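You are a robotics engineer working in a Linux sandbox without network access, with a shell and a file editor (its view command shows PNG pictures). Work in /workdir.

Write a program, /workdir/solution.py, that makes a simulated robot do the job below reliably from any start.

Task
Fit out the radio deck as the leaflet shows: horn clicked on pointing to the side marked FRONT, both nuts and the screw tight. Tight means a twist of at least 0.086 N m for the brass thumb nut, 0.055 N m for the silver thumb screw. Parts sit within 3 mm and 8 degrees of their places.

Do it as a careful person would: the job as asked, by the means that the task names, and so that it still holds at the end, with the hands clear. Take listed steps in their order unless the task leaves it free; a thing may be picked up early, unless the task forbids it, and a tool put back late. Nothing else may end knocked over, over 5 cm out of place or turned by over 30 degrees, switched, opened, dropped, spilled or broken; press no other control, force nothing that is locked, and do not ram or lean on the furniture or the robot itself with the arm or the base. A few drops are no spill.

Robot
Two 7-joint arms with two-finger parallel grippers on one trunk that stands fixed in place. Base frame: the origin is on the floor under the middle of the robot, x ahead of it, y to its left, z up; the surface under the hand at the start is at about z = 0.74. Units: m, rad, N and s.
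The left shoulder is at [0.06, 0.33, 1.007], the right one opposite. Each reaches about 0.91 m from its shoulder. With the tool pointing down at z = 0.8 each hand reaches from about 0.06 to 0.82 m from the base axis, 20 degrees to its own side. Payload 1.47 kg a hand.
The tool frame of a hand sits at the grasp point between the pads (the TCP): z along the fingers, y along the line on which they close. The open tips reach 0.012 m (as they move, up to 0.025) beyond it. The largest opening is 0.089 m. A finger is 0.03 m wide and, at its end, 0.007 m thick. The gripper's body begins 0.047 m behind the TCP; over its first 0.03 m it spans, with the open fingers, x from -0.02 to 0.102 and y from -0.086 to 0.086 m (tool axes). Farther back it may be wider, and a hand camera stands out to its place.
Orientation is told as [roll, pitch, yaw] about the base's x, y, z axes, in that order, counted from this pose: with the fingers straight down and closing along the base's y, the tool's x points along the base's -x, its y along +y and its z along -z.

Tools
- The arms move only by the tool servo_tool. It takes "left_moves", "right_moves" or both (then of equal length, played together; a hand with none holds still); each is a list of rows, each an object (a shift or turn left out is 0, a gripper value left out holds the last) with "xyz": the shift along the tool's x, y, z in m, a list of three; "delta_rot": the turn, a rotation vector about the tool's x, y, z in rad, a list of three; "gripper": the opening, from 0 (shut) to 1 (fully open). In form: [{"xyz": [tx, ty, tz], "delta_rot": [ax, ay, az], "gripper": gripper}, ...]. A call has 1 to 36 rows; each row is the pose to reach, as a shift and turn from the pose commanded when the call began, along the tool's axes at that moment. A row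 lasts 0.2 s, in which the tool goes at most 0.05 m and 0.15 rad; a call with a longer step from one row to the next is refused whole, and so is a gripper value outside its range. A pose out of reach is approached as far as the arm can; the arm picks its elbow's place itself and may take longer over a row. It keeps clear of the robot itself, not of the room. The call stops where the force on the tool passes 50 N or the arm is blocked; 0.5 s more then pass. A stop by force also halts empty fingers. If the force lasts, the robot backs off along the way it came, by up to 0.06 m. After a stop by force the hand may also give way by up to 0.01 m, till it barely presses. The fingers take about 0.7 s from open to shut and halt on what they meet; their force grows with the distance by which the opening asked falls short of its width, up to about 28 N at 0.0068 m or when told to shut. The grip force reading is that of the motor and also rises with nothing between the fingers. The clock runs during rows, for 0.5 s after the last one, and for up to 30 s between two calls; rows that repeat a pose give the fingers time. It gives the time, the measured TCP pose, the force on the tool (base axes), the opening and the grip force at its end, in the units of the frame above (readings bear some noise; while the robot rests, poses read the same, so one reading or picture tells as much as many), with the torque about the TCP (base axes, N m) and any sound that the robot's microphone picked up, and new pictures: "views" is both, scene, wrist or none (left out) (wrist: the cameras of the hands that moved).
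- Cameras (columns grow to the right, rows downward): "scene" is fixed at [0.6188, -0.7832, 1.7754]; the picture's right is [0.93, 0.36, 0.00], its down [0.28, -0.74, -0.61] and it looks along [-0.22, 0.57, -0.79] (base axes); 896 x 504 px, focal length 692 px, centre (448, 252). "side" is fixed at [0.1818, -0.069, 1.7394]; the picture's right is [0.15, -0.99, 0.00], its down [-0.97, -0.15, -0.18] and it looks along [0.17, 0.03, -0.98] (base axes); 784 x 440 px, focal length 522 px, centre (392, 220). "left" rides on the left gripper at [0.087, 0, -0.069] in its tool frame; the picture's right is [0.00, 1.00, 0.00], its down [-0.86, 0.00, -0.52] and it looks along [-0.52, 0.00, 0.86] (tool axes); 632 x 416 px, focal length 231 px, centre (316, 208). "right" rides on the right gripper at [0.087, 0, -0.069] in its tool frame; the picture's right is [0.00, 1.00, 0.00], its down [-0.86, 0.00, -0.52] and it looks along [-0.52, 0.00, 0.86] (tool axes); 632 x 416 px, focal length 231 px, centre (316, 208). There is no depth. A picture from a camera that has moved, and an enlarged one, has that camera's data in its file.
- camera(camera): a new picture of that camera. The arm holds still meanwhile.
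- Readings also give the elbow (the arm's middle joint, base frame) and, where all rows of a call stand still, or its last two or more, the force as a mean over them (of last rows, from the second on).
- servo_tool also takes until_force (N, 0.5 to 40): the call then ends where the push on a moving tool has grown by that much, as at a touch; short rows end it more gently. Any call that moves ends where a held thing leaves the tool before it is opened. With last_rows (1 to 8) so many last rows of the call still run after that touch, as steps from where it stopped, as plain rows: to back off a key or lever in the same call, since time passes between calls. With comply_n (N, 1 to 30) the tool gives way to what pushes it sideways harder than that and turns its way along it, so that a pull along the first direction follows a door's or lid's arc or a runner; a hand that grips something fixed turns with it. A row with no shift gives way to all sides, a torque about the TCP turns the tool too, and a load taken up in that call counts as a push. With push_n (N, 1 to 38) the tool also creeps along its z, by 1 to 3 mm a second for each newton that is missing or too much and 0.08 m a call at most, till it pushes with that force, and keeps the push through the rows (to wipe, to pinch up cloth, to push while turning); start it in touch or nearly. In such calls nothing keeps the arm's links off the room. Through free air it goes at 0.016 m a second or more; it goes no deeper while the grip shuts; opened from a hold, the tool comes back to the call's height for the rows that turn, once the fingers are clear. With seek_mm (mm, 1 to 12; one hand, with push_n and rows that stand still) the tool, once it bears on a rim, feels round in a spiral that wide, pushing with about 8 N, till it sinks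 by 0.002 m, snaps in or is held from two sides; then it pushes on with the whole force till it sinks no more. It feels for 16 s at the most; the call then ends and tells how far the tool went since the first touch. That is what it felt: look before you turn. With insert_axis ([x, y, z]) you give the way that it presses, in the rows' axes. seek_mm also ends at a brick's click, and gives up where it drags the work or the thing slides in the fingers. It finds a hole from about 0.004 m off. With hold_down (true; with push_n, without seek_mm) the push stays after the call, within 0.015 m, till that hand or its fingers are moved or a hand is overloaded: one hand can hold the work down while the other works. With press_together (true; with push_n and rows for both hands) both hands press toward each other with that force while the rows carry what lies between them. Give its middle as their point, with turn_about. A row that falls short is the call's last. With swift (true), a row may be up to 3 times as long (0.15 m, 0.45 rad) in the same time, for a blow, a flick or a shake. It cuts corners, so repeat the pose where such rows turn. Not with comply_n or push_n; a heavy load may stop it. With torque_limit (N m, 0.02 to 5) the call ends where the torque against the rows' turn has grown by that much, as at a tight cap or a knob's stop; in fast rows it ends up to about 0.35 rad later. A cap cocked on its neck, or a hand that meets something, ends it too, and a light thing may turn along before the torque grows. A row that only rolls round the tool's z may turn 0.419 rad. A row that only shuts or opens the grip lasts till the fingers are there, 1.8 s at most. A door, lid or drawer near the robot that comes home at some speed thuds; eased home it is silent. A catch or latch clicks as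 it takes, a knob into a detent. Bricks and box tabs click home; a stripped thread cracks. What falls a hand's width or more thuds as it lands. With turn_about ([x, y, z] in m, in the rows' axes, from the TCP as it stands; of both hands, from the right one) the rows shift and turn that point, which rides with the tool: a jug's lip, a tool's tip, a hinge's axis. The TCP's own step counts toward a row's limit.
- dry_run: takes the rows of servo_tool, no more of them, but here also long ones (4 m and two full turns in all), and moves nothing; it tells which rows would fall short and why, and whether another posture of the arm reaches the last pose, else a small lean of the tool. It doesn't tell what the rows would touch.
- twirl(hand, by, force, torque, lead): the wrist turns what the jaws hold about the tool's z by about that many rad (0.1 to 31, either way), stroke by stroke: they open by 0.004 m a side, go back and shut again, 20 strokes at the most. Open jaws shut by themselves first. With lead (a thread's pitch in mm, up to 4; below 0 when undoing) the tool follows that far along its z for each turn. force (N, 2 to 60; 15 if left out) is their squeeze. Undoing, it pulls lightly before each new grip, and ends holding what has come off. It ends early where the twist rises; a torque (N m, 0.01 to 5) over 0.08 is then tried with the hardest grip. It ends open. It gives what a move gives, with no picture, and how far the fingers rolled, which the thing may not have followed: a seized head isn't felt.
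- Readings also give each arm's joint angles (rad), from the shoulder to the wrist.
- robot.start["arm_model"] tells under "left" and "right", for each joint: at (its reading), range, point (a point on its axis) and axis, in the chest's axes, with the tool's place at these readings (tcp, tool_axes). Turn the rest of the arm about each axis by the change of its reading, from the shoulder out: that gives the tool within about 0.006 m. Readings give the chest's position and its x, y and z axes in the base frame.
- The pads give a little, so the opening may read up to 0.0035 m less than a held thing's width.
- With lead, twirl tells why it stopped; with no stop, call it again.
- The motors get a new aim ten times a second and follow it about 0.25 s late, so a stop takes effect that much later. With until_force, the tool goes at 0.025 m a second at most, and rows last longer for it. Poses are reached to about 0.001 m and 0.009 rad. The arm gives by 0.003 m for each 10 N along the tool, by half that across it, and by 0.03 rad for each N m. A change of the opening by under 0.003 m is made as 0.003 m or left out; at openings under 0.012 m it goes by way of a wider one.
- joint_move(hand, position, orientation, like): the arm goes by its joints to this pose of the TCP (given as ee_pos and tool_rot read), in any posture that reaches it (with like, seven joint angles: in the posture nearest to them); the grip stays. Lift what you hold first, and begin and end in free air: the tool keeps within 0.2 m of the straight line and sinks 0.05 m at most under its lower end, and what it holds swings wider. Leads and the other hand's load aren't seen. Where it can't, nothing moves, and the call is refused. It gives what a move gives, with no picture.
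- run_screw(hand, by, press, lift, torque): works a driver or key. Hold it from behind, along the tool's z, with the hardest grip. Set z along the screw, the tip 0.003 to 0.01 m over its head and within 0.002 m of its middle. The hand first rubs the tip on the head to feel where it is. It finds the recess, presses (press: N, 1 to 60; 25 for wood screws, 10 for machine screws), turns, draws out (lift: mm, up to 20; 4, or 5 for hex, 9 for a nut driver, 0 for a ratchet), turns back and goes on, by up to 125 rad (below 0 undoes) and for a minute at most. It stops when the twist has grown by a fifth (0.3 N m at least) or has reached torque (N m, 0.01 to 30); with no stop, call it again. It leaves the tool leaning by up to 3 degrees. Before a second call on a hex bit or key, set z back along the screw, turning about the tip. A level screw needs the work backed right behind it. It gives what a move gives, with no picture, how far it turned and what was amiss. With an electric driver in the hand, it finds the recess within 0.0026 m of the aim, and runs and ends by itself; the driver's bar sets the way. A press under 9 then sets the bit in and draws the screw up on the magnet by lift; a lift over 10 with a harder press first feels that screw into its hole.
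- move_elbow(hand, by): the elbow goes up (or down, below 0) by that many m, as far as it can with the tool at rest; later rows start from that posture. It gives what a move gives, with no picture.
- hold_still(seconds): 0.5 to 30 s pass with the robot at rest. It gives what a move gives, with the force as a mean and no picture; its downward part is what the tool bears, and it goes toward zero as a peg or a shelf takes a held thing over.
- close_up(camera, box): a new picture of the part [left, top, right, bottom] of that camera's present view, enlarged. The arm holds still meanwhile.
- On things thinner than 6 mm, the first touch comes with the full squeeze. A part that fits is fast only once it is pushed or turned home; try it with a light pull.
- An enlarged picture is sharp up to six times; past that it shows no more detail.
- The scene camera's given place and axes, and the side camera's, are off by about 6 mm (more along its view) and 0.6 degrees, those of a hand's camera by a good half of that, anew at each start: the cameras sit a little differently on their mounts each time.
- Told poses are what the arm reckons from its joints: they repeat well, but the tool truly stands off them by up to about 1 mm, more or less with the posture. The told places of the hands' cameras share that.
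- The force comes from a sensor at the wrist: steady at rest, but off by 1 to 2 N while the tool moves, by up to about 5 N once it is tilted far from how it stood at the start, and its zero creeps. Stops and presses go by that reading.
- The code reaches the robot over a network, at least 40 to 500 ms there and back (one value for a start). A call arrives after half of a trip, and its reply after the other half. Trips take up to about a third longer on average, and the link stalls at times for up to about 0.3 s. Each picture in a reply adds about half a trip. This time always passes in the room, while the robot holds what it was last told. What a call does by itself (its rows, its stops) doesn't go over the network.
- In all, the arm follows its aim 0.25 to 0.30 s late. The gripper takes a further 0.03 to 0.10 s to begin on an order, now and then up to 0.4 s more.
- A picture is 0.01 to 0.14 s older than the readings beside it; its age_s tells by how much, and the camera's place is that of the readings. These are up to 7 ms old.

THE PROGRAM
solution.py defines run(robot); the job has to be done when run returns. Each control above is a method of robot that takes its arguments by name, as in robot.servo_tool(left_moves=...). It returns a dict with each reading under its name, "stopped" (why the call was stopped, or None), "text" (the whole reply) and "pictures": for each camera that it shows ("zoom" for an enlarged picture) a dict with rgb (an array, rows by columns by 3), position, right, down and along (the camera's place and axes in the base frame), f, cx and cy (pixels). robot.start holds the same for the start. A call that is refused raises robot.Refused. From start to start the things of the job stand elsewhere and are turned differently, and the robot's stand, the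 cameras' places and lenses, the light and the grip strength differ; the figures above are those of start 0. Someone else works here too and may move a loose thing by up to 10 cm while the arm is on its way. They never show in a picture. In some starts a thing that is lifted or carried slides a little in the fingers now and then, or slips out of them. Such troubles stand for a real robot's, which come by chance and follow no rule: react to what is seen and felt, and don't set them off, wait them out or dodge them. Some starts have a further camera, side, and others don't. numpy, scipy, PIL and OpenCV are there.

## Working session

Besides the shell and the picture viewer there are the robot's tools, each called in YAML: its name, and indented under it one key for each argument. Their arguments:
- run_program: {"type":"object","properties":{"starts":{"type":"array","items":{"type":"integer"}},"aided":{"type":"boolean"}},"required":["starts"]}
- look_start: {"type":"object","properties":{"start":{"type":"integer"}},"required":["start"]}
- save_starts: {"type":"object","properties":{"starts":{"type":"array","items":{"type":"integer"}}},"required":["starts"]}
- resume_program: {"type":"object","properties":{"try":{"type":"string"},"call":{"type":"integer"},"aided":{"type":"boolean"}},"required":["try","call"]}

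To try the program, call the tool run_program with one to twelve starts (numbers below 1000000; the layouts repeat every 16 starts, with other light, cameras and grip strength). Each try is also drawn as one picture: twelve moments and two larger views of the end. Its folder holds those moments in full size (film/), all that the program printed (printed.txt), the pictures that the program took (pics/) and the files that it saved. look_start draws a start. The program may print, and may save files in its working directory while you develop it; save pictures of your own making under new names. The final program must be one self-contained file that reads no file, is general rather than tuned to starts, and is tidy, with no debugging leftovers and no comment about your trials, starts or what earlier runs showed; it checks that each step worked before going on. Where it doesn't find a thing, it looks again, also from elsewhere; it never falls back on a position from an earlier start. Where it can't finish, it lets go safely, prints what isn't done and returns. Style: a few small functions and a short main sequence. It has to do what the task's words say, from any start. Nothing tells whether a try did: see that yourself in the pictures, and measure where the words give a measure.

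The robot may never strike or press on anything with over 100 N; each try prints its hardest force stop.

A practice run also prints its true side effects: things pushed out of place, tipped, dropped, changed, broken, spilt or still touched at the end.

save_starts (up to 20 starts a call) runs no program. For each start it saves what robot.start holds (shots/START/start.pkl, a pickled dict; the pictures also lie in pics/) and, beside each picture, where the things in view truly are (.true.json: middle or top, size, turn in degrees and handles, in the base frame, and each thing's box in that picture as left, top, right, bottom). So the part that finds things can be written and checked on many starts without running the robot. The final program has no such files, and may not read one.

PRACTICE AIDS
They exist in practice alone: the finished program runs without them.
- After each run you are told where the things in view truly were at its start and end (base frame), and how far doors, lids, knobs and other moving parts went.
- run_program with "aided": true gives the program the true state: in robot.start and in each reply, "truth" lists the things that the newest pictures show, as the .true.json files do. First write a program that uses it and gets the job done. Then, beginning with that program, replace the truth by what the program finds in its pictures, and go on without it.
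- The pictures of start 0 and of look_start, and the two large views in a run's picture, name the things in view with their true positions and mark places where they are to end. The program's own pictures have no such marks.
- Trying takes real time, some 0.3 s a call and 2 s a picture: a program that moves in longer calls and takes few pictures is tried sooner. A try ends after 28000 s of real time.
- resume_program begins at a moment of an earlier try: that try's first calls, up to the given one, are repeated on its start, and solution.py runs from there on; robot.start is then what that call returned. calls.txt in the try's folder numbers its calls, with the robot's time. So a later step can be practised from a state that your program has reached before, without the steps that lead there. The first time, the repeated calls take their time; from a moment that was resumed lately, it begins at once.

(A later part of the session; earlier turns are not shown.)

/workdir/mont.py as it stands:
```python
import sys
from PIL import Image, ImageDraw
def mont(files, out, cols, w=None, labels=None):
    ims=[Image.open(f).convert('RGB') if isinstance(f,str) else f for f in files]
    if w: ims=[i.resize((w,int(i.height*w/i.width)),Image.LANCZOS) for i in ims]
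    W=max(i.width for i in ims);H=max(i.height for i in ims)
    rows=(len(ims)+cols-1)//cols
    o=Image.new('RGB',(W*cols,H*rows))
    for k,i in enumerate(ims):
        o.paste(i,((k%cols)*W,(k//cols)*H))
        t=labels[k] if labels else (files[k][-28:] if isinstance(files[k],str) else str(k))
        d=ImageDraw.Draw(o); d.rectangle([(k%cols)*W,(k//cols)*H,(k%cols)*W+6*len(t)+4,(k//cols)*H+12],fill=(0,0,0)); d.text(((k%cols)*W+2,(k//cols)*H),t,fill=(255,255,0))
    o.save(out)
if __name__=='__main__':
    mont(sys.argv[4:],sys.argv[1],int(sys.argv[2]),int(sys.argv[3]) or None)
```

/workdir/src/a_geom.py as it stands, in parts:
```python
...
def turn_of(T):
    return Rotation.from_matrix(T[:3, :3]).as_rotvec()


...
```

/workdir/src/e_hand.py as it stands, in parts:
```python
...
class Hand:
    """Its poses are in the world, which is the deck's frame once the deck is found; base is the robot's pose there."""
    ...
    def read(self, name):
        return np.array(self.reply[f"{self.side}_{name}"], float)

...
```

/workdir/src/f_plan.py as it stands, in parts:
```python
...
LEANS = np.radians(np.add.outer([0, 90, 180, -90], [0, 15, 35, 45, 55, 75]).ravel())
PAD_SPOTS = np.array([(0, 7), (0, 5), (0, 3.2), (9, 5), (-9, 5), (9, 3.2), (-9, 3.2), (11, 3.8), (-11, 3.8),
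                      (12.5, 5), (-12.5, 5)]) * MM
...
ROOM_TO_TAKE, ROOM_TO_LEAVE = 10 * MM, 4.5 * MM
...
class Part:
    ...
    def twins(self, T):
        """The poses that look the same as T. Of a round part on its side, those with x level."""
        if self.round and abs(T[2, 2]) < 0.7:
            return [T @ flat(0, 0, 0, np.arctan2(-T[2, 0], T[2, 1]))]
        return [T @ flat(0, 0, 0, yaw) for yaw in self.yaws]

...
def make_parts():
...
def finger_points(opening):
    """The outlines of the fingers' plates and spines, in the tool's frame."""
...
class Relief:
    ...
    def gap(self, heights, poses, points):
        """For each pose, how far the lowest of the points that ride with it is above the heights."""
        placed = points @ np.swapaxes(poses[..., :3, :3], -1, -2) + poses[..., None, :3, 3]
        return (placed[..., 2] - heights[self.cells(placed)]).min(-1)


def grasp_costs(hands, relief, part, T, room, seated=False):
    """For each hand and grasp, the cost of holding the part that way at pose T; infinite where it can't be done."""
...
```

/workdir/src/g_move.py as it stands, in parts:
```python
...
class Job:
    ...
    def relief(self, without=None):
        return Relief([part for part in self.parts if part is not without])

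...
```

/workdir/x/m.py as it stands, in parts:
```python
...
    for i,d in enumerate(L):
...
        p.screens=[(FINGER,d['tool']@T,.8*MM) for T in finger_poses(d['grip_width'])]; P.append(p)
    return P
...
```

```bash
cd /workdir && cat src/j_carry.py src/k_fit.py
```

```text
# ---------------------------------------------------------------- taking, carrying and lining up

def backed(T, by):
    return T @ pose((0, 0, -by))


def above(part, tool):
    """The tool pose drawn back from a grasp until the finger tips are well clear of the part."""
    return backed(tool, tip_reach(0.02) - apply(inv(tool) @ part.pose, part.shape.points)[:, 2].min() + 0.016)


def viewpoint(hand, relief, part, tool, opening):
    """The pose over a grasp to look from; more upright where the camera would be too low to judge distance."""
    points = np.vstack([finger_points(opening), body_points(opening)])
    for share in (1, 0.7, 0.4) if tool[2, 0] < -0.3 else ():
        T = above(part, turned(tool, share * swing(tool[:3, 2], -UP), part.place))
        if hand.strain(T) < 2 and relief.gap(relief.near, T, points) > 6 * MM:
            return T
    return above(part, tool)


def approach(job, part):
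    """Brings a hand over the part, looking again until it lies where the plan has it."""
    for _ in range(7):
        if part.pose is None:
            search(job, [part], job.hand.tool[:3, 3])
        if part.pose is None:
            raise Trouble("it is nowhere to be seen")
        hand, grasp, goal, seated = plan(job.hands, job.relief(without=part), part)
        planned, relief, opening = part.pose, job.relief(), part.widths[grasp] + ROOM_TO_TAKE
        bring_out(job, hand, relief)
        travel(hand, viewpoint(hand, relief, part, planned @ part.grasps[grasp], opening), relief, opening=opening)
        recognise(job, part, hand, part.place)
        if part.pose is not None and np.less(part.offset(part.pose, planned), (0.004, 0.1)).all():
            part.pose = part.like(part.pose, planned)
            return hand, grasp, goal, seated
    raise Trouble("it does not stay where it was seen")


def take(hand, part, grasp):
    """Goes down round the part, shuts the fingers and lifts it."""
    tool = part.pose @ part.grasps[grasp]
    start = above(part, tool)
    glide(hand, [start] * 2)
    if hand.straight(tool, 0.004, until_force=6):
        short = inv(hand.read_pose()) @ tool
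        hand.grip(0)
        if -0.004 < hand.width - part.widths[grasp] < 0.003:
            part.grasp = grasp
            part.held = pose(short[:3, 3] * (1, 0, 1), turn_of(short) * Y) @ inv(part.grasps[grasp])
            hand.gripped = hand.width
            hand.straight(raised(hand.tool, 0.025), 0.006)
            return
        hand.grip(part.widths[grasp] + ROOM_TO_TAKE)
    part.misses.append(tool)
    hand.straight(start)
    raise Trouble("the fingers did not get round it")


def end_on(hand, part):
    """Whether the camera looks along the axis of a round part in the fingers, and so can't tell how deep it sits."""
    ray = unit(apply(part.held, part.middle) - hand.mount[:3, 3])
    return part.round and abs(ray @ part.held[:3, 2]) > 0.93


def see_held(hand, part):
    """Finds how the part sits in the fingers. Tells whether it was made out."""
    picture = hand.picture(apply(hand.tool @ part.held, part.middle), part.radius + 0.005)
    guess = hand.tool @ part.held
    axes, spread = hand.tool[:3, :3], (0.002, 0.0004, 0.001, 0.01, 0.08, 0.02)
    if end_on(hand, part):
        axes, spread = guess[:3, :3], (0.002, 0.002, 0.00001, 0.0005, 0.0005, 0.001)
    T, found = fit_pose(part.shape, picture, guess, spread, (5, 2), axes)
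    part.pose = part.like(T, guess) if found.mean() > 0.5 else guess
    part.held = inv(hand.tool) @ part.pose
    return found.mean() > 0.5


def check_held(hand, part):
    if not see_held(hand, part):
        raise Trouble("it is not in the fingers as it should be")


def see_deck(job, hand, point):
    """Anchors the hand afresh to the deck round a point."""
    picture = job.screen(hand.picture(point, 0.05), DECK)
    deck, found = fit_pose(DECK, picture, np.eye(4), (0.002, 0.002, 0.0005, 0.001, 0.001, 0.01), (4, 2))
    if found.mean() > 0.55:
        hand.anchor(deck)


def carry(job, hand, part, goal):
    travel(hand, goal @ inv(part.held), job.relief(without=part), apply(part.held, part.shape.points[::5]), 0.012)


def line_up(job, hand, part, goal, tries):
    """Brings the held part to a pose over the deck, by eye."""
    for _ in range(tries):
        check_held(hand, part)
        see_deck(job, hand, goal[:3, 3])
        now = hand.tool @ part.held
        by = inv(now) @ part.like(goal, now)
        off = norm(apply(by, part.shape.points) - part.shape.points).max()
        if off < 0.6 * MM:
            return
        gain = 1 if off > 2 * MM else 0.6
        hand.straight(now @ pose(gain * by[:3, 3], gain * turn_of(by)) @ inv(part.held), 0.005)


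def let_go(hand, part, room=ROOM_TO_LEAVE):
    part.pose, part.held, hand.gripped = hand.read_pose() @ part.held, None, 0
    hand.grip(hand.width + room)
    hand.straight(above(part, hand.tool), 0.008)


def set_down(job, hand, part, goal):
    carry(job, hand, part, raised(goal, 0.012))
    see_held(hand, part)
    hand.straight(raised(part.like(goal, part.pose), -0.004) @ inv(part.held), 0.002, until_force=3)
    let_go(hand, part, ROOM_TO_TAKE)


def fetch(job, part):
    """Gets the part into a grasp that suits its seat, setting it down on the way if need be."""
    for _ in range(5):
        hand, grasp, goal, seated = approach(job, part)
        take(hand, part, grasp)
        check_held(hand, part)
        if seated:
            return hand, goal
        set_down(job, hand, part, goal)
    raise Trouble("no grasp was found that suits its seat")


def gauge(hand, part):
    """Touches the horn beside its hole with the screw's tip, to learn how far the screw stands out of the fingers."""
    start = hand.tool
    hand.straight(pose(-3.8 * MM * Y) @ start)
    if hand.straight(raised(hand.tool, -0.016), 0.0015, until_force=2):
        raise Trouble("its tip does not meet the horn")
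    tip = hand.read_pose() @ part.held
    part.held = inv(hand.read_pose()) @ raised(tip, part.entry - tip[2, 3])
    hand.straight(raised(hand.tool, 0.003))


def insert(job, hand, part, seat):
    """Lowers the held part into its seat. Where it catches, the hand gives way sideways, feels round, and looks again."""
    def height():
        return (hand.read_pose() @ part.held)[2, 3]
    ready = raised(seat, part.entry + 1 * MM - seat[2, 3])
    carry(job, hand, part, raised(ready, 0.007))
    for _ in range(3):
        line_up(job, hand, part, raised(ready, 0.007), 1)
        if end_on(hand, part):
            gauge(hand, part)
        line_up(job, hand, part, ready, 4)
        hand.straight(raised(hand.tool, seat[2, 3] - height() - 1.5 * MM), 0.002, until_force=3)
        for feel in ({"comply_n": 1}, {"seek_mm": 2}):
            if height() > part.inside:
                hand.press(5, **feel)
        check_held(hand, part)
        if height() < part.inside:
            return
        hand.straight(raised(hand.tool, ready[2, 3] + 0.007 - height()), 0.003)
    raise Trouble("it does not go in")


def measure(job, hand, part, level):
    """Sets the pose of a part that is expected in its seat at a level. Tells whether it was seen there."""
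    guess = part.like(part.seat, part.pose)
    guess[2, 3] = level
    see_deck(job, hand, guess[:3, 3])
    picture = job.screen(hand.picture(apply(guess, part.middle), part.radius + 0.005), part)
    T, found = fit_pose(part.shape, picture, guess, (0.001, 0.001, 0.003, 0.02, 0.02, 0.1), (4, 2))
    seen = found.mean() > 0.55 and likeness(part.shape, picture, T) > 0.15
    part.pose = T if seen else guess
    return seen


# ---------------------------------------------------------------- the steps of the leaflet

NUT_TWIST, SCREW_TWIST = 0.086, 0.055


def check_seat(job, hand, part, level):
    """Makes sure by eye that a part sits in its seat, rightly turned and no higher than a level."""
    seen = measure(job, hand, part, level) or measure(job, hand, part, part.level - 1 * MM)
    shift, turn = part.pose[:3, 3] - part.seat[:3, 3], turn_of(inv(part.like(part.seat, part.pose)) @ part.pose)
    part.seated = seen and norm(shift[:2]) < 2.5 * MM and shift[2] < 1.7 * MM and (abs(turn) < (0.2, 0.2, 0.07)).all()
    if not part.seated:
        raise Trouble("it does not sit in its seat")
    if part.pose[2, 3] > level + 1.7 * MM:
        raise Trouble("it is not all the way down")


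def aim_at_spline(job, servo, horn):
    """The servo has play in its well; the horn goes where its spline has come to stand."""
    before = servo.pose
    if not measure(job, job.hand, servo, servo.home):
        servo.pose = before
    horn.seat[:2, 3] = apply(servo.pose, (-0.01, 0, 0.044))[:2]


def put_on(job, part):
    hand, seat = fetch(job, part)
    insert(job, hand, part, seat)
    let_go(hand, part)
    check_seat(job, hand, part, part.level)


def stand_over(job, part, tips, opening, yaws):
    """Brings the handier arm upright over a seat. Returns it, and its pose with the finger tips at a height."""
    relief = job.relief()
    stands = [flat(*part.seat[:2, 3], tips + tip_reach(opening), yaw) @ DOWN for yaw in yaws]
    hand, stand = min(((hand, T) for hand in job.hands for T in stands),
                      key=lambda pair: 0.5 * pair[0].parked + pair[0].strain(pair[1]) + 0.2 * abs(pair[0].roll(pair[1])))
    bring_out(job, hand, relief)
    travel(hand, raised(stand, 0.022), relief, margin=0.006, opening=max(opening, 0.018))
    see_deck(job, hand, part.place)
    return hand, stand


def click_on(job, horn):
    """Presses on the horn's hub with the shut fingers, harder and harder until it snaps onto the spline."""
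    hand, stand = stand_over(job, horn, 0.068, 0, YAWS)
    hand.grip(0)
    hand.straight(stand, 0.005)
    hand.straight(raised(stand, -0.008), 0.002, until_force=2)
    snapped = any("snap" in hand.press(force, comply_n=1) for force in (12, 22, 28, 34))
    top = hand.tool[2, 3] - tip_reach(0)
    glide(hand, [raised(stand, 0.02)])
    hand.grip(0.025)
    check_seat(job, hand, horn, horn.home)
    if not snapped and top > horn.entry + 3.2 * MM:
        horn.seated = False
        raise Trouble("it does not click on")


def turn_home(hand, stand, opening, sweep, twist):
    """Turns what stands between the fingers, stroke by stroke, until it resists. Returns the twist that was felt."""
    felt = []
    for _ in range(int(60 / sweep)):
        hand.twist(-sweep / 2 - yaw_of(inv(stand) @ hand.tool), opening)
        idle = hand.read("ft_torque")[2]
        hand.twist(sweep, 0, torque_limit=1.25 * twist)
        felt.append(idle - hand.read("ft_torque")[2])
        if sum(np.greater(felt, 0.7 * twist)) == 2 or hand.width < opening - 0.008:
            break
    return max(felt)


def tighten(job, part, tips, sweep, twist):
    """Turns a nut or the screw home with the finger tips at a height, and on until it bears well over twist."""
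    opening = part.widths[0] + 0.005
    hand, stand = stand_over(job, part, tips, opening, YAWS if sweep > 1 else (0, np.pi))
    if not hand.straight(stand, 0.003, until_force=5):
        raise Trouble("the fingers do not get round it")
    felt, reached = turn_home(hand, stand, opening, sweep, twist), False
    for _ in range(3 if felt > 0.7 * twist else 0):
        hand.twist(-0.3 - yaw_of(inv(stand) @ hand.tool), opening)
        reached = "torque asked" in (hand.call("twirl", by=0.6, force=30, torque=twist + 0.035)["stopped"] or "")
        if reached:
            break
    hand.twist(-yaw_of(inv(stand) @ hand.tool), opening)
    glide(hand, [raised(stand, 0.022)])
    check_seat(job, hand, part, part.home)
    if not reached and felt < 1.15 * twist:
        raise Trouble("it does not come tight")


def put_aside(job, hand, part):
    """Sets a held part down on the board, to be taken afresh."""
    relief = job.relief(without=part)
    stops = stops_for(part, relief, part.rests)
    costs = [grasp_costs([hand], relief, part, T, ROOM_TO_TAKE)[0, part.grasp] + part.offset(T, part.pose)[1] for T in stops]
    set_down(job, hand, part, stops[np.argmin(costs)] if np.isfinite(min(costs)) else
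             pose(flat(*free_spots(relief, part.radius)[0], 0, 0)[:3, 3]) @ part.resting(pose(turn=turn_of(part.pose))))


def withdraw(job, part):
    """After a failed step: puts down what is still in the fingers, opens them and draws the hand up."""
    hand = job.hand
    if part.held is not None:
        hand.gripped = 0
        hand.grip(0)
        if hand.width > 2 * MM:
            return put_aside(job, hand, part)
        part.pose, part.held = None, None
    hand.grip(max(hand.width + 0.004, 0.018))
    hand.straight(raised(hand.tool, 0.03))


def fit(job, part, fasten=None, *settings):
    """Puts a part on and fastens it, with fresh tries after trouble."""
    for _ in range(6):
        try:
            if part.held is not None:
                withdraw(job, part)
            if not part.seated:
                put_on(job, part)
            if fasten:
                fasten(job, part, *settings)
            part.done = True
            return
        except (Trouble, job.hand.robot.Refused) as trouble:
            print(f"{part.name}: {trouble}")
            with suppress(Trouble):
                withdraw(job, part)
    raise Trouble(f"the {part.name} could not be fitted")


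def assemble(job):
    servo, clamp, first_nut, second_nut, horn, screw, pack = job.parts
    find_deck(job)
    for hand in job.hands:
        calibrate(job, hand)
    search(job, job.parts, job.hand.tool[:3, 3])
    fit(job, servo)
    fit(job, clamp)
    fit(job, first_nut, tighten, 0.0543, 2.6, NUT_TWIST)
    fit(job, second_nut, tighten, 0.0543, 0.72, NUT_TWIST)  # short strokes, for the servo's boss stands close by
    aim_at_spline(job, servo, horn)
    fit(job, horn, click_on)
    screw.seat[:2, 3] = horn.pose[:2, 3]
    fit(job, screw, tighten, 0.0655, 2.6, SCREW_TWIST)
    fit(job, pack)


def run(robot):
    job = Job(robot)
    try:
        assemble(job)
    except (Trouble, robot.Refused) as trouble:
        print(f"Stopped: {trouble}. Not done: {', '.join(part.name for part in job.parts if not part.done)}.")
    with suppress(Trouble, robot.Refused):
        park(job.hand, job.relief())
```

```bash
cd /workdir && cat x/devlog.py x/full.py x/m.py x/t4.py x/t1.py x/off.py mk.sh
```

```text
import os as _os, pickle as _pk, sys as _sys, time as _time
np.set_printoptions(precision=4,suppress=True,linewidth=200)
LOG=[]
_pi=Picture.__init__
def _pinit(self,data,frame=np.eye(4)): _pi(self,data,frame); self.data=data
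Picture.__init__=_pinit
_hp=Hand.picture
def _hpic(self,point=None,radius=None,tag=None):
    p=_hp(self,point,radius)
    d=dict(p.data); _os.makedirs('lp',exist_ok=True); d['rgb']=f'lp/{len(LOG)}.png'; cv2.imwrite(d['rgb'],p.rgb)
    d.update(tag=tag or _sys._getframe(1).f_code.co_name,hand=self.side,grip_width=self.width,joints=self.read('joint angles'),fix=self.fix.copy(),mount=self.mount.copy(),base=self.base.copy(),tool=self.tool.copy(),truth=getattr(self.robot,'truth',None),call=self.robot.n,fits=[],
             parts=[(q.name,q.pose,q.seated) for q in JOB[0].parts] if JOB else None)
    p.ix=len(LOG); LOG.append(d); return p
Hand.picture=_hpic
JOB=[]
_ji=Job.__init__
def _jinit(self,robot):
    _ji(self,robot if isinstance(robot,Spy) else Spy(robot)); JOB.append(self)
Job.__init__=_jinit
def shape_name(shape):
    for q in JOB[0].parts:
        if q.shape is shape: return q.name
    return 'deck' if shape is DECK else 'finger' if shape is FINGER else '?'
_fe=fit_edges
def fit_edges(views,seen_at,spread,slides,**kw):
    x,share=_fe(views,seen_at,spread,slides,**kw)
    for (shape,p),T in zip(views,seen_at(x)):
        if hasattr(p,'ix'): LOG[p.ix]['fits'].append((shape_name(shape),T,share.mean()))
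    return x,share
class Spy:
    def __init__(s,r): s._r=r; s.start=r.start; s.Refused=r.Refused; s.truth=r.start.get('truth'); s.n=0; s.t=0
    def __getattr__(s,k):
        f=getattr(s._r,k)
        def g(**kw):
            r=f(**kw); s.n+=1; s.t=r.get('time',s.t)
            if 'truth' in r: s.truth=r['truth']
            if 'heard' in r.get('text',''): print(f'   [{s.n}]',[l for l in r['text'].split('\n') if 'heard' in l])
            if (r.get('stopped') and 'as much as was asked' not in r['stopped'] and 'it sank' not in r['stopped'] and k!='twirl'): print(f'   [{s.n} t{s.t}] {k} stopped={r.get("stopped")}')
            return r
        return g
def dump():
    _pk.dump(LOG,open('log.pkl','wb'))
def snap(name):
    j=JOB[0]
    _pk.dump(dict(n=j.hands[0].robot.n,hands=[{k:v for k,v in h.__dict__.items() if k not in('robot','reply')} for h in j.hands],parts=[(q.pose,q.seated,dict(held=q.held,grasp=q.grasp,seat=q.seat)) for q in j.parts]),open(f'snap_{name}.pkl','wb'))
    print('SNAP',name,'call',j.hands[0].robot.n)
def state(h,t=''):
    print(t,f'[{h.robot.n}] t',h.reply['time'],'p',(h.tool[:3,3]*1e3).round(1),'F',h.read('force'),'T',h.read('ft_torque'),'w',h.width,h.read('grip_force'),'q',h.read('joint angles').round(2),'roll',round(h.present_roll(),2),h.reply['stopped'] or '')
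def truths(h,key):
    th=h.robot.truth; th=th if isinstance(th,list) else th['things']
    return [t for t in th if key in t['name']]
KEY={'servo':'new steer','clamp':'servo clamp','nut':'thumb nut','horn':'servo horn','screw':'thumb screw','pack':'hard pack'}
def restore(robot,path):
    s=_pk.load(open('/workdir/runs/'+path,'rb')); job=Job.__new__(Job); spy=Spy(robot); spy.n=s['n']; job.hands=[]; job.parts=make_parts(); JOB.append(job)
    for d in s['hands']:
        h=Hand.__new__(Hand); h.drift=np.zeros(3); h.gripped=0; h.__dict__.update(d); h.robot=spy; h.reply=robot.start; job.hands.append(h)
    for q,v in zip(job.parts,s['parts']):
        q.pose,q.seated=v[:2]
        if len(v)>2: q.__dict__.update(v[2])
    job.looks=[0,1]; job.hand=min(job.hands,key=lambda h:h.parked)
    return job
def show(T): return f"{(T[:3,3]*1e3).round(2)} r{np.degrees(turn_of(T)).round(1)}"
def tell(h,part,t=''):
    th=truths(h,KEY[part.name.split()[-1]]); o=f'{t} [{h.robot.n}] {part.name} est '+(show(part.pose) if part.pose is not None else 'None')
    if th and part.pose is not None:
        x=min(th,key=lambda x:norm(apply(h.base,x['centre'])-part.place)); o+=f" | true-est {((apply(h.base,x['centre'])-part.place)*1e3).round(1)} yaw {wrap(np.radians(x['yaw'])+yaw_of(h.base))*57.3:.0f} tilt {x['tilt']}"
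    print(o+f' #{len(LOG)-1}')


def short(h): return ' | '.join(l for l in h.reply['text'].split('\n') if not l.startswith(('left','right','chest','time'))).replace("the force on the tool changed by as much as was asked; the commanded pose now lies on the row's line, as far along as the tool got",'touch').replace('; the commanded pose is now the measured one','')
def brief(h,t=''):
    q=[q for q in JOB[0].parts if q.held is not None]; T=h.read_pose()
    print(t,f'[{h.robot.n}] t',h.reply['time'],('part' if q else 'tool'),((T@q[0].held if q else T)[:3,3]*1e3).round(1),'F',h.read('force'),'T',h.read('ft_torque'),'w',h.width,short(h)[:200])
_fo=Hand.follow
def _follow(self,poses,opening=None,**o):
    r=_fo(self,poses,opening,**o)
    if o and VERBOSE and ('torque_limit' not in o or not r or abs(self.read('ft_torque')[2])>.07): brief(self,'    '+','.join(k for k in o if k!='insert_axis'))
    return r
Hand.follow=_follow
_ca=Hand.call
def _call(self,control,**a):
    r=_ca(self,control,**a)
    if control!='move_elbow' and VERBOSE: brief(self,'    '+control)
    return r
Hand.call=_call
VERBOSE=1

_ms=measure
def measure(job,hand,part,level):
    r=_ms(job,hand,part,level); tell(hand,part,f'measure {r}'); return r
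_tk=take
def take(hand,part,grasp):
    tell(hand,part,f'take {hand.side} lean{np.degrees(angle((part.pose@part.grasps[grasp])[:3,2],-UP)):.0f} spot{PAD_SPOTS[grasp%len(PAD_SPOTS)]*1e3}'); _tk(hand,part,grasp)
_run=run; _fit=fit
def fit(job,part,*a):
    snap('to_'+part.name.split()[0]); _fit(job,part,*a)
_sr=search
def search(job,parts,near):
    _sr(job,parts,near)
    for q in parts: tell(job.hand,q,'found')
def run(robot):
    import io,traceback
    t0=_time.time(); out=_sys.stdout; _sys.stdout=open('full.txt','w',buffering=1)
    try: _run(robot)
    except Exception: traceback.print_exc(file=_sys.stdout)
    finally:
        _sys.stdout.close(); _sys.stdout=out; dump()
        L=open('full.txt').read().split('\n'); names=tuple(q.name+':' for q in JOB[0].parts)+('Stopped','Traceback')
        print('; '.join(l[:90] for l in L if l.startswith(names))[:700],'| done',sum(q.done for q in JOB[0].parts),'real %.0f'%(_time.time()-t0))
"""m.py runs(comma) selection(tags or indices, comma) cols width [nofit]"""
exec(open('/workdir/x/off.py').read())
SH={p.name:p.shape for p in make_parts()}; SH['deck']=DECK; SH['finger']=FINGER
def load(run,want=None):
    f=(glob.glob(f'/workdir/runs/{run}/log.pkl')+glob.glob(f'/workdir/runs/{run}*/log.pkl'))[0]; L=pickle.load(open(f,'rb')); P=[]
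    for i,d in enumerate(L):
        if want and not want(i,d): continue
        d['rgb']=cv2.imread(f[:-7]+d['rgb']) if isinstance(d['rgb'],str) else cv2.imdecode(d['rgb'],1); p=Picture(d,d['base']); p.camera=p.told@d['fix']; p.d=d; p.tag=d['tag']; p.ix=i
        p.screens=[(FINGER,d['tool']@T,.8*MM) for T in finger_poses(d['grip_width'])]; P.append(p)
    return P
if __name__=='__main__' and sys.argv[0].endswith('m.py'):
    ims=[];lab=[]
    for run in sys.argv[1].split(','):
        sel=sys.argv[2].split(',')
        if ':' in run: run,sel=run.split(':')[0],run.split(':')[1:]
        if sel[0]=='list':
            lo,hi=map(int,(sel[1:]+['0','9999'])[:2]) if len(sel)!=2 else (int(sel[1]),9999)
            load(run,lambda i,d:print(f"{i}:{d['tag']}@{d['call']}",end=' ') if lo<=d['call']<=hi else None); print(); sys.exit()
        for a in list(sel):
            if '-' in a: lo,hi=a.split('-'); sel+=[str(k) for k in range(int(lo),int(hi)+1)]
        for p in load(run,lambda i,d:d['tag'] in sel or str(i) in sel):
            if p.tag in sel or str(p.ix) in sel:
                im=cv2.resize(p.rgb,None,fx=2,fy=2,interpolation=cv2.INTER_CUBIC); best={}
                for n,T,s in p.d['fits']:
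                    if n not in best or s>=best[n][1]-.02: best[n]=(T,s)
                if len(sys.argv)<=5:
                    for n,(T,s) in best.items():
                        if n in SH and n!='finger': draw(SH[n],p,p.camera@T,im=im,col=(255,0,255) if n!='deck' else (0,255,255))
                ims.append(Image.fromarray(im)); lab.append(f"{run} {p.ix} {p.tag} c{p.d['call']} "+' '.join(f'{n}:{s:.2f}' for n,(T,s) in best.items()))
    mont(ims,'/workdir/v/a.png',int(sys.argv[3]),int(sys.argv[4]),labels=lab)
exec(open('/workdir/x/off.py').read())
def restore(path):
    s=pickle.load(open('/workdir/runs/'+path,'rb')); job=Job.__new__(Job); job.hands=[]; job.parts=make_parts()
    for d in s['hands']:
        h=Hand.__new__(Hand); h.__dict__.update(d); job.hands.append(h)
    for q,v in zip(job.parts,s['parts']): q.pose,q.fitted=v[:2]
    return job
def show(T): return f"{(T[:3,3]*1e3).round(2)} r{np.degrees(turn_of(T)).round(1)}"
if __name__=='__main__':
    job=restore('024_start0/snap_horn.pkl')
    for p in job.parts: print(p.name,show(p.pose))
    part=job.parts[5]; relief=job.relief(without=part)
    here=np.array([grasp_costs(job.hands,relief,part,T,ROOM_TO_TAKE) for T in part.twins(part.pose)])
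    ahead=np.array([grasp_costs(job.hands,relief,part,T,ROOM_TO_LEAVE,True) for T in part.twins(part.seat)])
    print(here.min(),ahead.min(),np.isfinite(here).sum(),np.isfinite(ahead).sum(), relief.gap(relief.low,part.pose,part.shape.points))
    def desc(g):
        n=len(PAD_SPOTS); return f"pinch{g//(2*len(LEANS)*n)} flip{g//(len(LEANS)*n)%2} lean{np.degrees(LEANS[g//n%len(LEANS)]):.0f} spot{PAD_SPOTS[g%n]*1e3}"
    for h in range(2):
        for g in np.flatnonzero(np.isfinite(here[0,h])):
            T=part.twins(part.pose)[0]@part.grasps[g]
            print(h,desc(g),'%.2f'%here[0,h,g],'%.2f'%ahead[:,h,g].min(),'lean %.0f camz %.2f'%(np.degrees(angle(T[:3,2],-UP)),T[2,0]), 'seat camz %.2f'%(part.seat@part.grasps[g])[2,0])
exec(open('x/off.py').read())
from tab import things,DX
for s in range(16):
    r=Fake(s); H=[Hand(r,k) for k in('left','right')]; D=flat(*DX[s],.75,-np.pi/2)
    for h in H: h.anchor(D)
    t=time.time(); parts=make_parts(); th=list(things(s).values())
    for p in parts:
        x=[x for x in th if KEY[p.name.split()[-1]] in x['name']][0]; th.remove(x); p.pose=truth_pose(p,x,inv(D))
        if x['tilt']<60 and x['tilt']>3: p.pose=raised(p.pose,.004 if p.name!='horn' else .002)
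    out=[]
    for p in parts:
        rel=Relief([q for q in parts if q is not p]); o=p.name[:5]+':'
        for k in range(4):
            try: h,g,goal,seat=plan(H,rel,p)
            except Trouble as e: o+='FAIL'; break
            a,b=p.pose@p.grasps[g],goal@p.grasps[g]
            sp=PAD_SPOTS[g%len(PAD_SPOTS)]*1e3
            o+=f"{h.side[0]}{np.degrees(angle(a[:3,2],-UP)):.0f}/{np.degrees(angle(b[:3,2],-UP)):.0f}({sp[0]:.0f},{sp[1]:.0f}){'u' if b[2,0]>.1 else 'd' if b[2,0]<-.1 else ''}"
            p.pose=goal
            if seat: break
            o+=f">{(p.place[:2]*1e3).round()}>"
        if 'nut' in p.name: p.pose=raised(p.pose,-.0047)
        if 'horn' in p.name: p.pose=raised(p.pose,-.0012)
        out.append(o)
    print(s,' '.join(out),'%.1fs'%(time.time()-t))
import pickle,sys,glob,time,os
sys.path.insert(0,'/workdir'); sys.path.insert(0,'/workdir/x')
for f in sorted(glob.glob('/workdir/src/*.py')): exec(compile(open(f).read(),f,'exec'))
from mont import mont
from PIL import Image
np.set_printoptions(precision=4,suppress=True,linewidth=200)
def draw(shape,p,T,sc=2,col=(255,0,255),im=None):
    if im is None: im=cv2.resize(p.rgb,None,fx=sc,fy=sc,interpolation=cv2.INTER_CUBIC)
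    _,uv,_=visible_edges(shape,p,inv(p.camera)@T)
    for u,v in uv: cv2.circle(im,(int(((u+.5)*sc-.5)*16),int(((v+.5)*sc-.5)*16)),12,col,-1,cv2.LINE_AA,4)
    return im
class Fake:
    def __init__(s,n): s.start=pickle.load(open(f'/workdir/shots/{n}/start.pkl','rb'))
KEY={'servo':'new steer','clamp':'servo clamp','nut':'thumb nut','horn':'servo horn','screw':'thumb screw','pack':'hard pack'}
def truth_pose(part,x,W):
    """rough pose in the deck frame from a truth entry (tilt direction unknown)"""
    R=flat(0,0,0,np.radians(x['yaw']))
    if x['tilt']>60: R=R@pose(turn=(np.pi/2,0,0))
    T=pose(x['centre'])@R@pose(-part.middle)
    return W@T
#!/bin/bash
cd /workdir; cat src/*.py x/devlog.py "$@" > solution.py; python -m py_compile solution.py
```

```bash
cd /workdir && cat > x/t8.py <<'EOF'
exec(open('/workdir/x/off.py').read())
def restore(path):
    s=pickle.load(open('/workdir/runs/'+path,'rb')); job=Job.__new__(Job); job.hands=[]; job.parts=make_parts()
    for d in s['hands']:
        h=Hand.__new__(Hand); h.__dict__.update(d); job.hands.append(h)
    for q,v in zip(job.parts,s['parts']):
        q.pose,q.seated=v[:2]; q.__dict__.update(v[2])
    return job
def show(T): return f"{(T[:3,3]*1e3).round(2)} r{np.degrees(turn_of(T)).round(1)}"
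def desc(g):
    n=len(PAD_SPOTS); return f"pinch{g//(2*len(LEANS)*n)} flip{g//(len(LEANS)*n)%2} lean{np.degrees(LEANS[g//n%len(LEANS)]):.0f} spot{PAD_SPOTS[g%n]*1e3}"
if __name__=='__main__' and sys.argv[0].endswith('t8.py'):
  for s in (2,9,11,1,4):
    job=restore(f'029_start{s}/snap_to_horn.pkl'); print('---',s)
    for p in job.parts[:5]: print(p.name,show(p.pose))
    part=job.parts[4]; relief=job.relief(without=part); print('seat',show(part.seat))
    here=np.array([grasp_costs(job.hands,relief,part,T,ROOM_TO_TAKE) for T in part.twins(part.pose)])
    ahead=np.array([grasp_costs(job.hands,relief,part,T,ROOM_TO_LEAVE,True) for T in part.twins(part.seat)])
    print(here.min(),ahead.min(),np.isfinite(here).sum(),np.isfinite(ahead).sum(), relief.gap(relief.low,part.pose,part.shape.points))
    for h in range(2):
        for g in np.flatnonzero(np.isfinite(ahead[0,h]))[:6]:
            T=part.seat@part.grasps[g]; w=part.widths[g]
            print(h,desc(g),'%.2f'%here[0,h,g],'%.2f'%ahead[0,h,g], 'tips',relief.gap(relief.near,T,np.vstack([finger_points(w),finger_points(w+ROOM_TO_LEAVE)]))*1e3)
EOF
python x/t8.py; grep -n "horn" runs/029_start2/full.txt | head -30
```

```text
--- 2
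servo [-47.74   0.13  16.29] r[ 0.2 -1.  -0.2]
clamp [-47.73  -0.57  45.15] r[-0.4 -0.7 -0.1]
first nut [-12.97   0.13  49.29] r[ -0.    0.1 -29.7]
second nut [-82.96  -0.01  49.41] r[ -0.1  -0.3 -74.8]
horn [-135.12   62.06   -0.26] r[-0.  -0.   0.6]
seat [-58.48   0.05  57.5 ] r[0. 0. 0.]
0.47950503115729026 inf 55 0 0.0
--- 9
servo [-47.81   0.34  16.1 ] r[-0.1 -0.9  0.2]
clamp [-48.52  -0.29  44.96] r[-0.1 -0.4  0.5]
first nut [-12.52  -0.18  48.73] r[  0.   -0.2 -30.1]
second nut [-82.84  -0.7   48.96] r[ -0.1   0.2 179.7]
horn [-135.5    62.17    0.04] r[-0.  -0.   0.2]
seat [-58.5   0.4  57.5] r[0. 0. 0.]
1.4272735182526632 inf 18 0 0.0
--- 11
servo [-48.44  -0.56  16.16] r[ 0.   0.3 -0.5]
clamp [-47.93   0.3   44.67] r[   0.5   -0.5 -180. ]
first nut [-12.98  -0.02  49.3 ] r[-0.1  0.2 30.2]
second nut [-83.19   0.08  49.42] r[ 0.2 -0.  75.1]
horn [-153.62   59.87    0.24] r[ 1.8 -3.7  9. ]
seat [-58.21  -0.51  57.5 ] r[0. 0. 0.]
0.958818757871871 inf 28 0 5.421010862427522e-20
--- 1
servo [-47.87   1.03  15.06] r[-0.  -0.   1.3]
clamp [-48.24  -0.43  44.97] r[-0.2  0.4 -0.1]
first nut [-12.83   0.14  49.49] r[ 0.   0.2 30. ]
second nut [-83.2    0.6   49.83] r[  -0.1    0.1 -105.3]
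horn [-130.25   20.71   -0.26] r[  -0.     0.  -135.6]
seat [-57.88   0.83  57.5 ] r[0. 0. 0.]
1.3623344159618775 0.4786916449145609 19 28 0.0
0 pinch0 flip0 lean0 spot[0.  3.2] inf 0.73 tips 1.2730102380044752
0 pinch0 flip0 lean0 spot[9.  3.2] inf 1.09 tips 1.2730102380044752
0 pinch0 flip0 lean0 spot[-9.   3.2] inf 1.09 tips 1.2730102380044752
0 pinch0 flip0 lean0 spot[11.   3.8] inf 1.26 tips 0.673010238004472
0 pinch0 flip0 lean0 spot[-11.    3.8] inf 1.25 tips 0.673010238004472
0 pinch0 flip0 lean15 spot[9.  3.2] inf 1.92 tips 0.45130993991130547
1 pinch0 flip0 lean0 spot[0.  3.2] inf 0.48 tips 1.2730102380044752
1 pinch0 flip0 lean0 spot[9.  3.2] inf 0.84 tips 1.2730102380044752
1 pinch0 flip0 lean0 spot[-9.   3.2] inf 0.84 tips 1.2730102380044752
1 pinch0 flip0 lean0 spot[11.   3.8] inf 1.01 tips 0.673010238004472
1 pinch0 flip0 lean0 spot[-11.    3.8] inf 1.00 tips 0.673010238004472
1 pinch0 flip0 lean15 spot[9.  3.2] inf 1.87 tips 0.45130993991130547
--- 4
servo [-48.12   0.43  15.41] r[-0.3 -0.4 -0. ]
clamp [-47.89   0.12  44.92] r[-0.2 -0.7 -0. ]
first nut [-12.77   0.14  49.36] r[ -0.1  -0.1 165.3]
second nut [-82.96   0.12  49.44] r[-0.2 -0.2 -0. ]
horn [-135.12   62.71   -0.26] r[ 0.  0. -0.]
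seat [-58.39   0.65  57.5 ] r[0. 0. 0.]
1.4079943633986938 0.7913038694246038 9 3 0.0
0 pinch0 flip0 lean0 spot[0.  3.2] inf 0.79 tips 0.9020340257739832
0 pinch0 flip0 lean0 spot[9.  3.2] inf 1.49 tips 0.9020340257739832
0 pinch0 flip0 lean0 spot[-9.   3.2] inf 0.98 tips 0.9020340257739832
5:found [85] horn est [-135.12   62.06   -0.26] r[-0.  -0.   0.6] | true-est [ 0.4 -1.1  0.2] yaw 0 tilt 0 #30
76:SNAP to_horn call 387
77:horn: no hand has a clear way to take it
78:horn: no hand has a clear way to take it
79:horn: no hand has a clear way to take it
80:horn: no hand has a clear way to take it
81:horn: no hand has a clear way to take it
82:horn: no hand has a clear way to take it
83:Stopped: the horn could not be fitted. Not done: horn, screw, pack.
```

```bash
cd /workdir && sed -n '/SNAP to_pack/,$p' runs/029_start1/full.txt | cut -c1-260 | head -60
```

```text
SNAP to_pack call 573
take right lean0 spot[0. 7.] [577] pack est [298.33  29.36  -0.36] r[ -0.   -0.  119.6] | true-est [-0.2 -1.5 -1.7] yaw 119 tilt 0 #145
    until_force [579] t 1027.2 tool [298.1  28.8  34.6] F [-0.2 -0.6  0.1] T [ 0.09 -0.02  0.01] w 0.0573 
pack: it is not in the fingers as it should be
    until_force [594] t 1052.2 part [187.4  27.7  14.4] F [-0.4 -0.5 -1.6] T [ 0.07 -0.06  0.01] w 0.0468 stopped in row 3 (right hand): touch
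take right lean0 spot[0. 7.] [605] pack est [186.64  28.35  -0.36] r[-0.  -0.  -0.2] | true-est [ 0.4 -1.4 -1.9] yaw -1 tilt 0 #150
    until_force [607] t 1075.3 tool [186.1  28.9  35.8] F [-0.2 -0.6  0.4] T [ 0.08 -0.03  0.01] w 0.0564 
pack: it is not in the fingers as it should be
    until_force [620] t 1094.8 part [190.  26.  13.] F [ 0.1 -0.5 -1.8] T [0.07 0.   0.02] w 0.0468 stopped in row 3 (right hand): touch
take right lean0 spot[0. 7.] [630] pack est [183.38  25.74  -0.36] r[-0.  -0.  -0.3] | true-est [-0.3 -1.7 -1.8] yaw -1 tilt 0 #155
    until_force [632] t 1110.2 tool [183.   26.1  35.1] F [ 0.  -0.4  0.2] T [ 0.06 -0.01  0.01] w 0.0564 
pack: it is not in the fingers as it should be
    until_force [645] t 1129.5 part [190.   26.7  12.4] F [ 0.  -0.9 -1.7] T [ 0.13 -0.01  0.01] w 0.0468 stopped in row 3 (right hand): touch
take right lean0 spot[0. 7.] [655] pack est [184.09  27.05  -0.36] r[-0.  -0.  -0.1] | true-est [-0.  -2.  -1.8] yaw -1 tilt 0 #160
    until_force [657] t 1144.9 tool [184.   27.2  34.6] F [-0.2 -0.6  0.3] T [ 0.08 -0.03  0.02] w 0.0564 
pack: it is not in the fingers as it should be
    until_force [670] t 1164.3 part [191.2  26.2  11.8] F [ 0.1 -0.4 -1.8] T [0.06 0.   0.  ] w 0.0468 stopped in row 3 (right hand): touch
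take right lean0 spot[0. 7.] [680] pack est [185.6   25.58  -0.36] r[-0. -0. -0.] | true-est [-0.5 -1.6 -1.8] yaw 0 tilt 0 #165
    until_force [682] t 1179.6 tool [186.2  25.5  34.6] F [-0.2 -0.4  0.3] T [ 0.06 -0.03  0.01] w 0.0564 
pack: it is not in the fingers as it should be
    until_force [699] t 1208.6 part [189.4  27.9  11. ] F [-0.1 -0.5 -1.6] T [ 0.07 -0.02  0.01] w 0.0468 stopped in row 3 (right hand): touch
take right lean0 spot[0. 7.] [709] pack est [184.86  27.75  -0.36] r[-0.  -0.   0.5] | true-est [ 0.2 -1.7 -1.8] yaw 0 tilt 0 #170
    until_force [711] t 1224.5 tool [184.8  28.1  35.3] F [-0.2 -0.8  0.4] T [ 0.12 -0.03  0.01] w 0.0564 
   [716 t1231.5] servo_tool stopped=stopped in row 9 (right hand): the held thing left the tool; the commanded pose is now the measured one
pack: it slipped in the fingers
Stopped: the pack could not be fitted. Not done: pack.
```

```bash
cd /workdir && python x/m.py 029_start1:145:146:147:150:151:152 x 3 620 && echo ok
```

```text
ok
```

View /workdir/v/a.png

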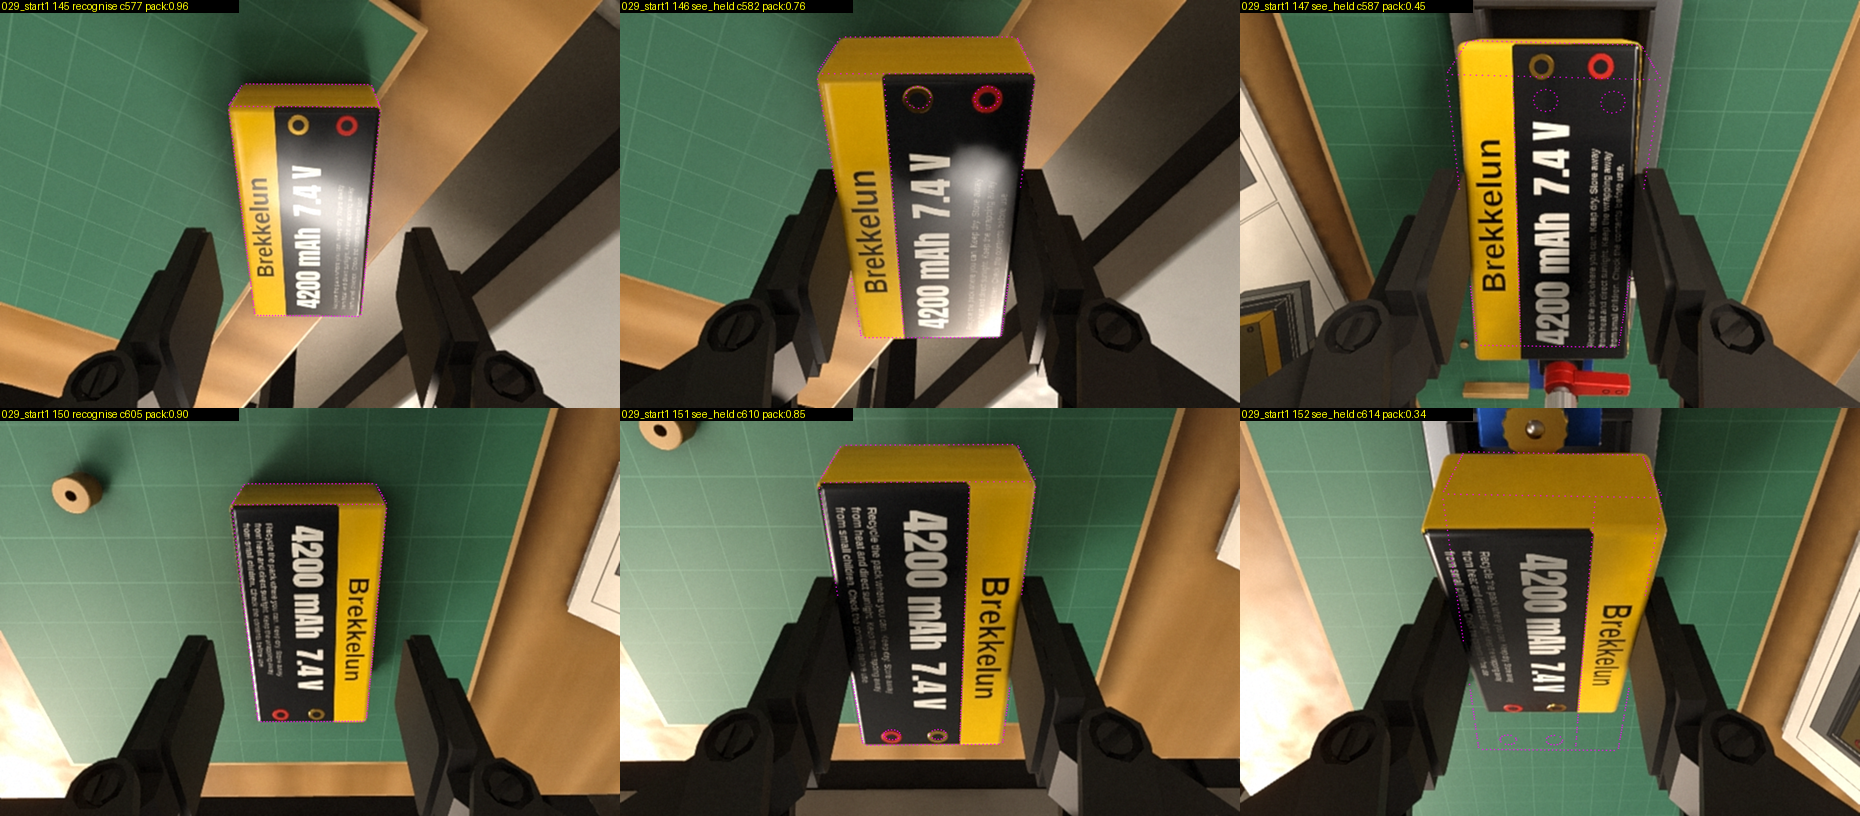

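```bash
cd /workdir && sed -n '/SNAP to_screw/,$p' runs/029_start4/full.txt | cut -c1-220 | head -70
```

```text
SNAP to_screw call 464
take right lean0 spot[0. 5.] [473] screw est [162.08 -41.37   6.24] r[56.  86.8 86.8] | true-est [-1.4  0.5 -0. ] yaw 115 tilt 90 #107
    until_force [475] t 835.3 tool [175.5 -35.2  26.2] F [ 1.   0.2 -0.2] T [-0.02  0.16  0.02] w 0.0224 
    until_force [483] t 848.5 part [ -5.2 -66.3   5.8] F [0.7 0.2 0.3] T [-0.01  0.08  0.03] w 0.0119 stopped in row 9 (right hand): touch
take left lean0 spot[0. 5.] [495] screw est [ -5.83 -65.74   6.24] r[87.7 23.6 23.6] | true-est [ 0.5 -0.5  0.6] yaw 30 tilt 90 #110
    until_force [497] t 879.3 tool [  1.6 -78.9  24.8] F [-0.1 -0.5  0.1] T [ 0.08 -0.05  0.  ] w 0.022 
    until_force [505] t 888.7 part [ -4.5 -66.4   7.4] F [-0.3 -0.3  0.1] T [ 0.08 -0.03  0.  ] w 0.0119 stopped in row 8 (left hand): touch
take left lean45 spot[-9.   3.2] [511] screw est [ -5.42 -65.74   6.24] r[87.7 24.  24. ] | true-est [-0.  -0.5  0.6] yaw 30 tilt 90 #113
    until_force [513] t 901.2 tool [  7.7 -86.8  28.6] F [-1.2 -2.5  0.3] T [ 0.32 -0.07  0.17] w 0.022 stopped in row 7 (left hand): touch
screw: the fingers did not get round it
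take left lean45 spot[-9.   3.2] [520] screw est [ -5.2  -65.48   6.24] r[87.8 23.3 23.3] | true-est [-0.1 -0.7  0.6] yaw 30 tilt 90 #114
    until_force [522] t 919.1 tool [  7.1 -86.6  27.9] F [-0.7 -2.8 -0.1] T [ 0.35 -0.11  0.18] w 0.0227 stopped in row 7 (left hand): touch
screw: the fingers did not get round it
take left lean0 spot[0. 5.] [529] screw est [ -5.28 -65.62   6.24] r[87.7 24.  24. ] | true-est [-0.1 -0.7  0.6] yaw 30 tilt 90 #115
    until_force [531] t 935.3 tool [  2.5 -79.1  24.7] F [-0.1 -0.5  0.2] T [ 0.08 -0.02  0.  ] w 0.0227 
    until_force [539] t 945.7 part [ -8.2 -70.3   7.1] F [ 0.  -0.6  0.7] T [ 0.11 -0.04  0.  ] w 0.0119 stopped in row 9 (left hand): touch
take left lean45 spot[-9.   3.2] [545] screw est [ -8.72 -69.66   6.24] r[81.1 46.4 46.4] | true-est [ 0.9 -1.1  0.6] yaw 60 tilt 90 #118
    until_force [547] t 957.5 tool [ 12.6 -81.8  28.5] F [-0.6 -4.6  2. ] T [ 0.41 -0.05  0.1 ] w 0.022 
    until_force [559] t 975.3 part [-58.2  -3.3  63.6] F [-1.3  1.5 -0.2] T [-0.29 -0.13  0.15] w 0.0119 stopped in row 9 (left hand): touch
    until_force [566] t 979.6 part [-57.9   0.1  58.8] F [-1.6  1.3 -0.5] T [-0.21 -0.12  0.14] w 0.0119 stopped in row 3 (left hand): touch
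measure True [571] screw est [-58.51   0.55  60.22] r[ 0.1 -0.1 90.1] | true-est [ 1.2 -1.5 -0.7] yaw 169 tilt 0 #128
    until_force [576] t 993.7 tool [-57.4   0.9  89.3] F [-0.3 -0.7  0.2] T [ 0.12 -0.05 -0.01] w 0.0192 
   [596 t1072.3] servo_tool stopped=stopped in row 11 (left hand): the torque grew by the amount asked; the commanded pose is now the measured one
    torque_limit [596] t 1072.3 tool [-57.7   0.8  90.4] F [ 0.1 -0.6  0. ] T [ 0.09 -0.02 -0.09] w 0.0119 stopped in row 11 (left hand): the torque grew by the amount asked
   [598 t1076.4] servo_tool stopped=stopped in row 3 (left hand): the torque grew by the amount asked; the commanded pose is now the measured one
    torque_limit [598] t 1076.4 tool [-57.4   0.4  90.2] F [-0.5 -0.2 -0.1] T [ 0.13 -0.05 -0.09] w 0.0119 stopped in row 3 (left hand): the torque grew by the amount asked
    twirl [600] t 1089.4 tool [-57.7   0.7  89.9] F [-0.1 -0.7  0.1] T [ 0.12 -0.02 -0.01] w 0.0189 fingers rolled: 0.017 | strokes: 2 | stopped: the twist at the wrist rose to the torque asked for
measure True [604] screw est [-57.9    0.9   57.44] r[ 0.2 -0.1 90.1] | true-est [ 0.6 -1.1  0.4] yaw 169 tilt 0 #131
SNAP to_pack call 604
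take right lean15 spot[0. 5.] [614] pack est [267.02 -24.59  -0.36] r[-0.   0.  90.2] | true-est [-0.5  0.8  0.3] yaw 90 tilt 0 #132
    until_force [616] t 1117.9 tool [267.  -20.3  37. ] F [0.4 0.9 0. ] T [-0.13  0.08  0.04] w 0.0567 
    until_force [638] t 1138.2 part [42.8  0.  27.9] F [ 2.1 -2.1 -2.4] T [-0.12  0.11 -0.06] w 0.0469 stopped in row 5 (right hand): touch
    push_n,comply_n [639] t 1140.8 part [42.4 -0.3 26.2] F [1.7 1.8 1.6] T [ 0.13  0.13 -0.23] w 0.0469 
    push_n,seek_mm [641] t 1144.6 part [42.3 -0.1 17.6] F [0.6 0.4 1.3] T [ 0.03  0.07 -0.02] w 0.0469 the right tool went since the first touch: [0.0008, 0.0001, -0.006] | stopped in row 10 (right hand): it sank and bea
measure True [646] pack est [42.64  0.76 17.05] r[-0.6  0.6  0. ] | true-est [0.3 0.4 0.5] yaw -0 tilt 0 #146
```

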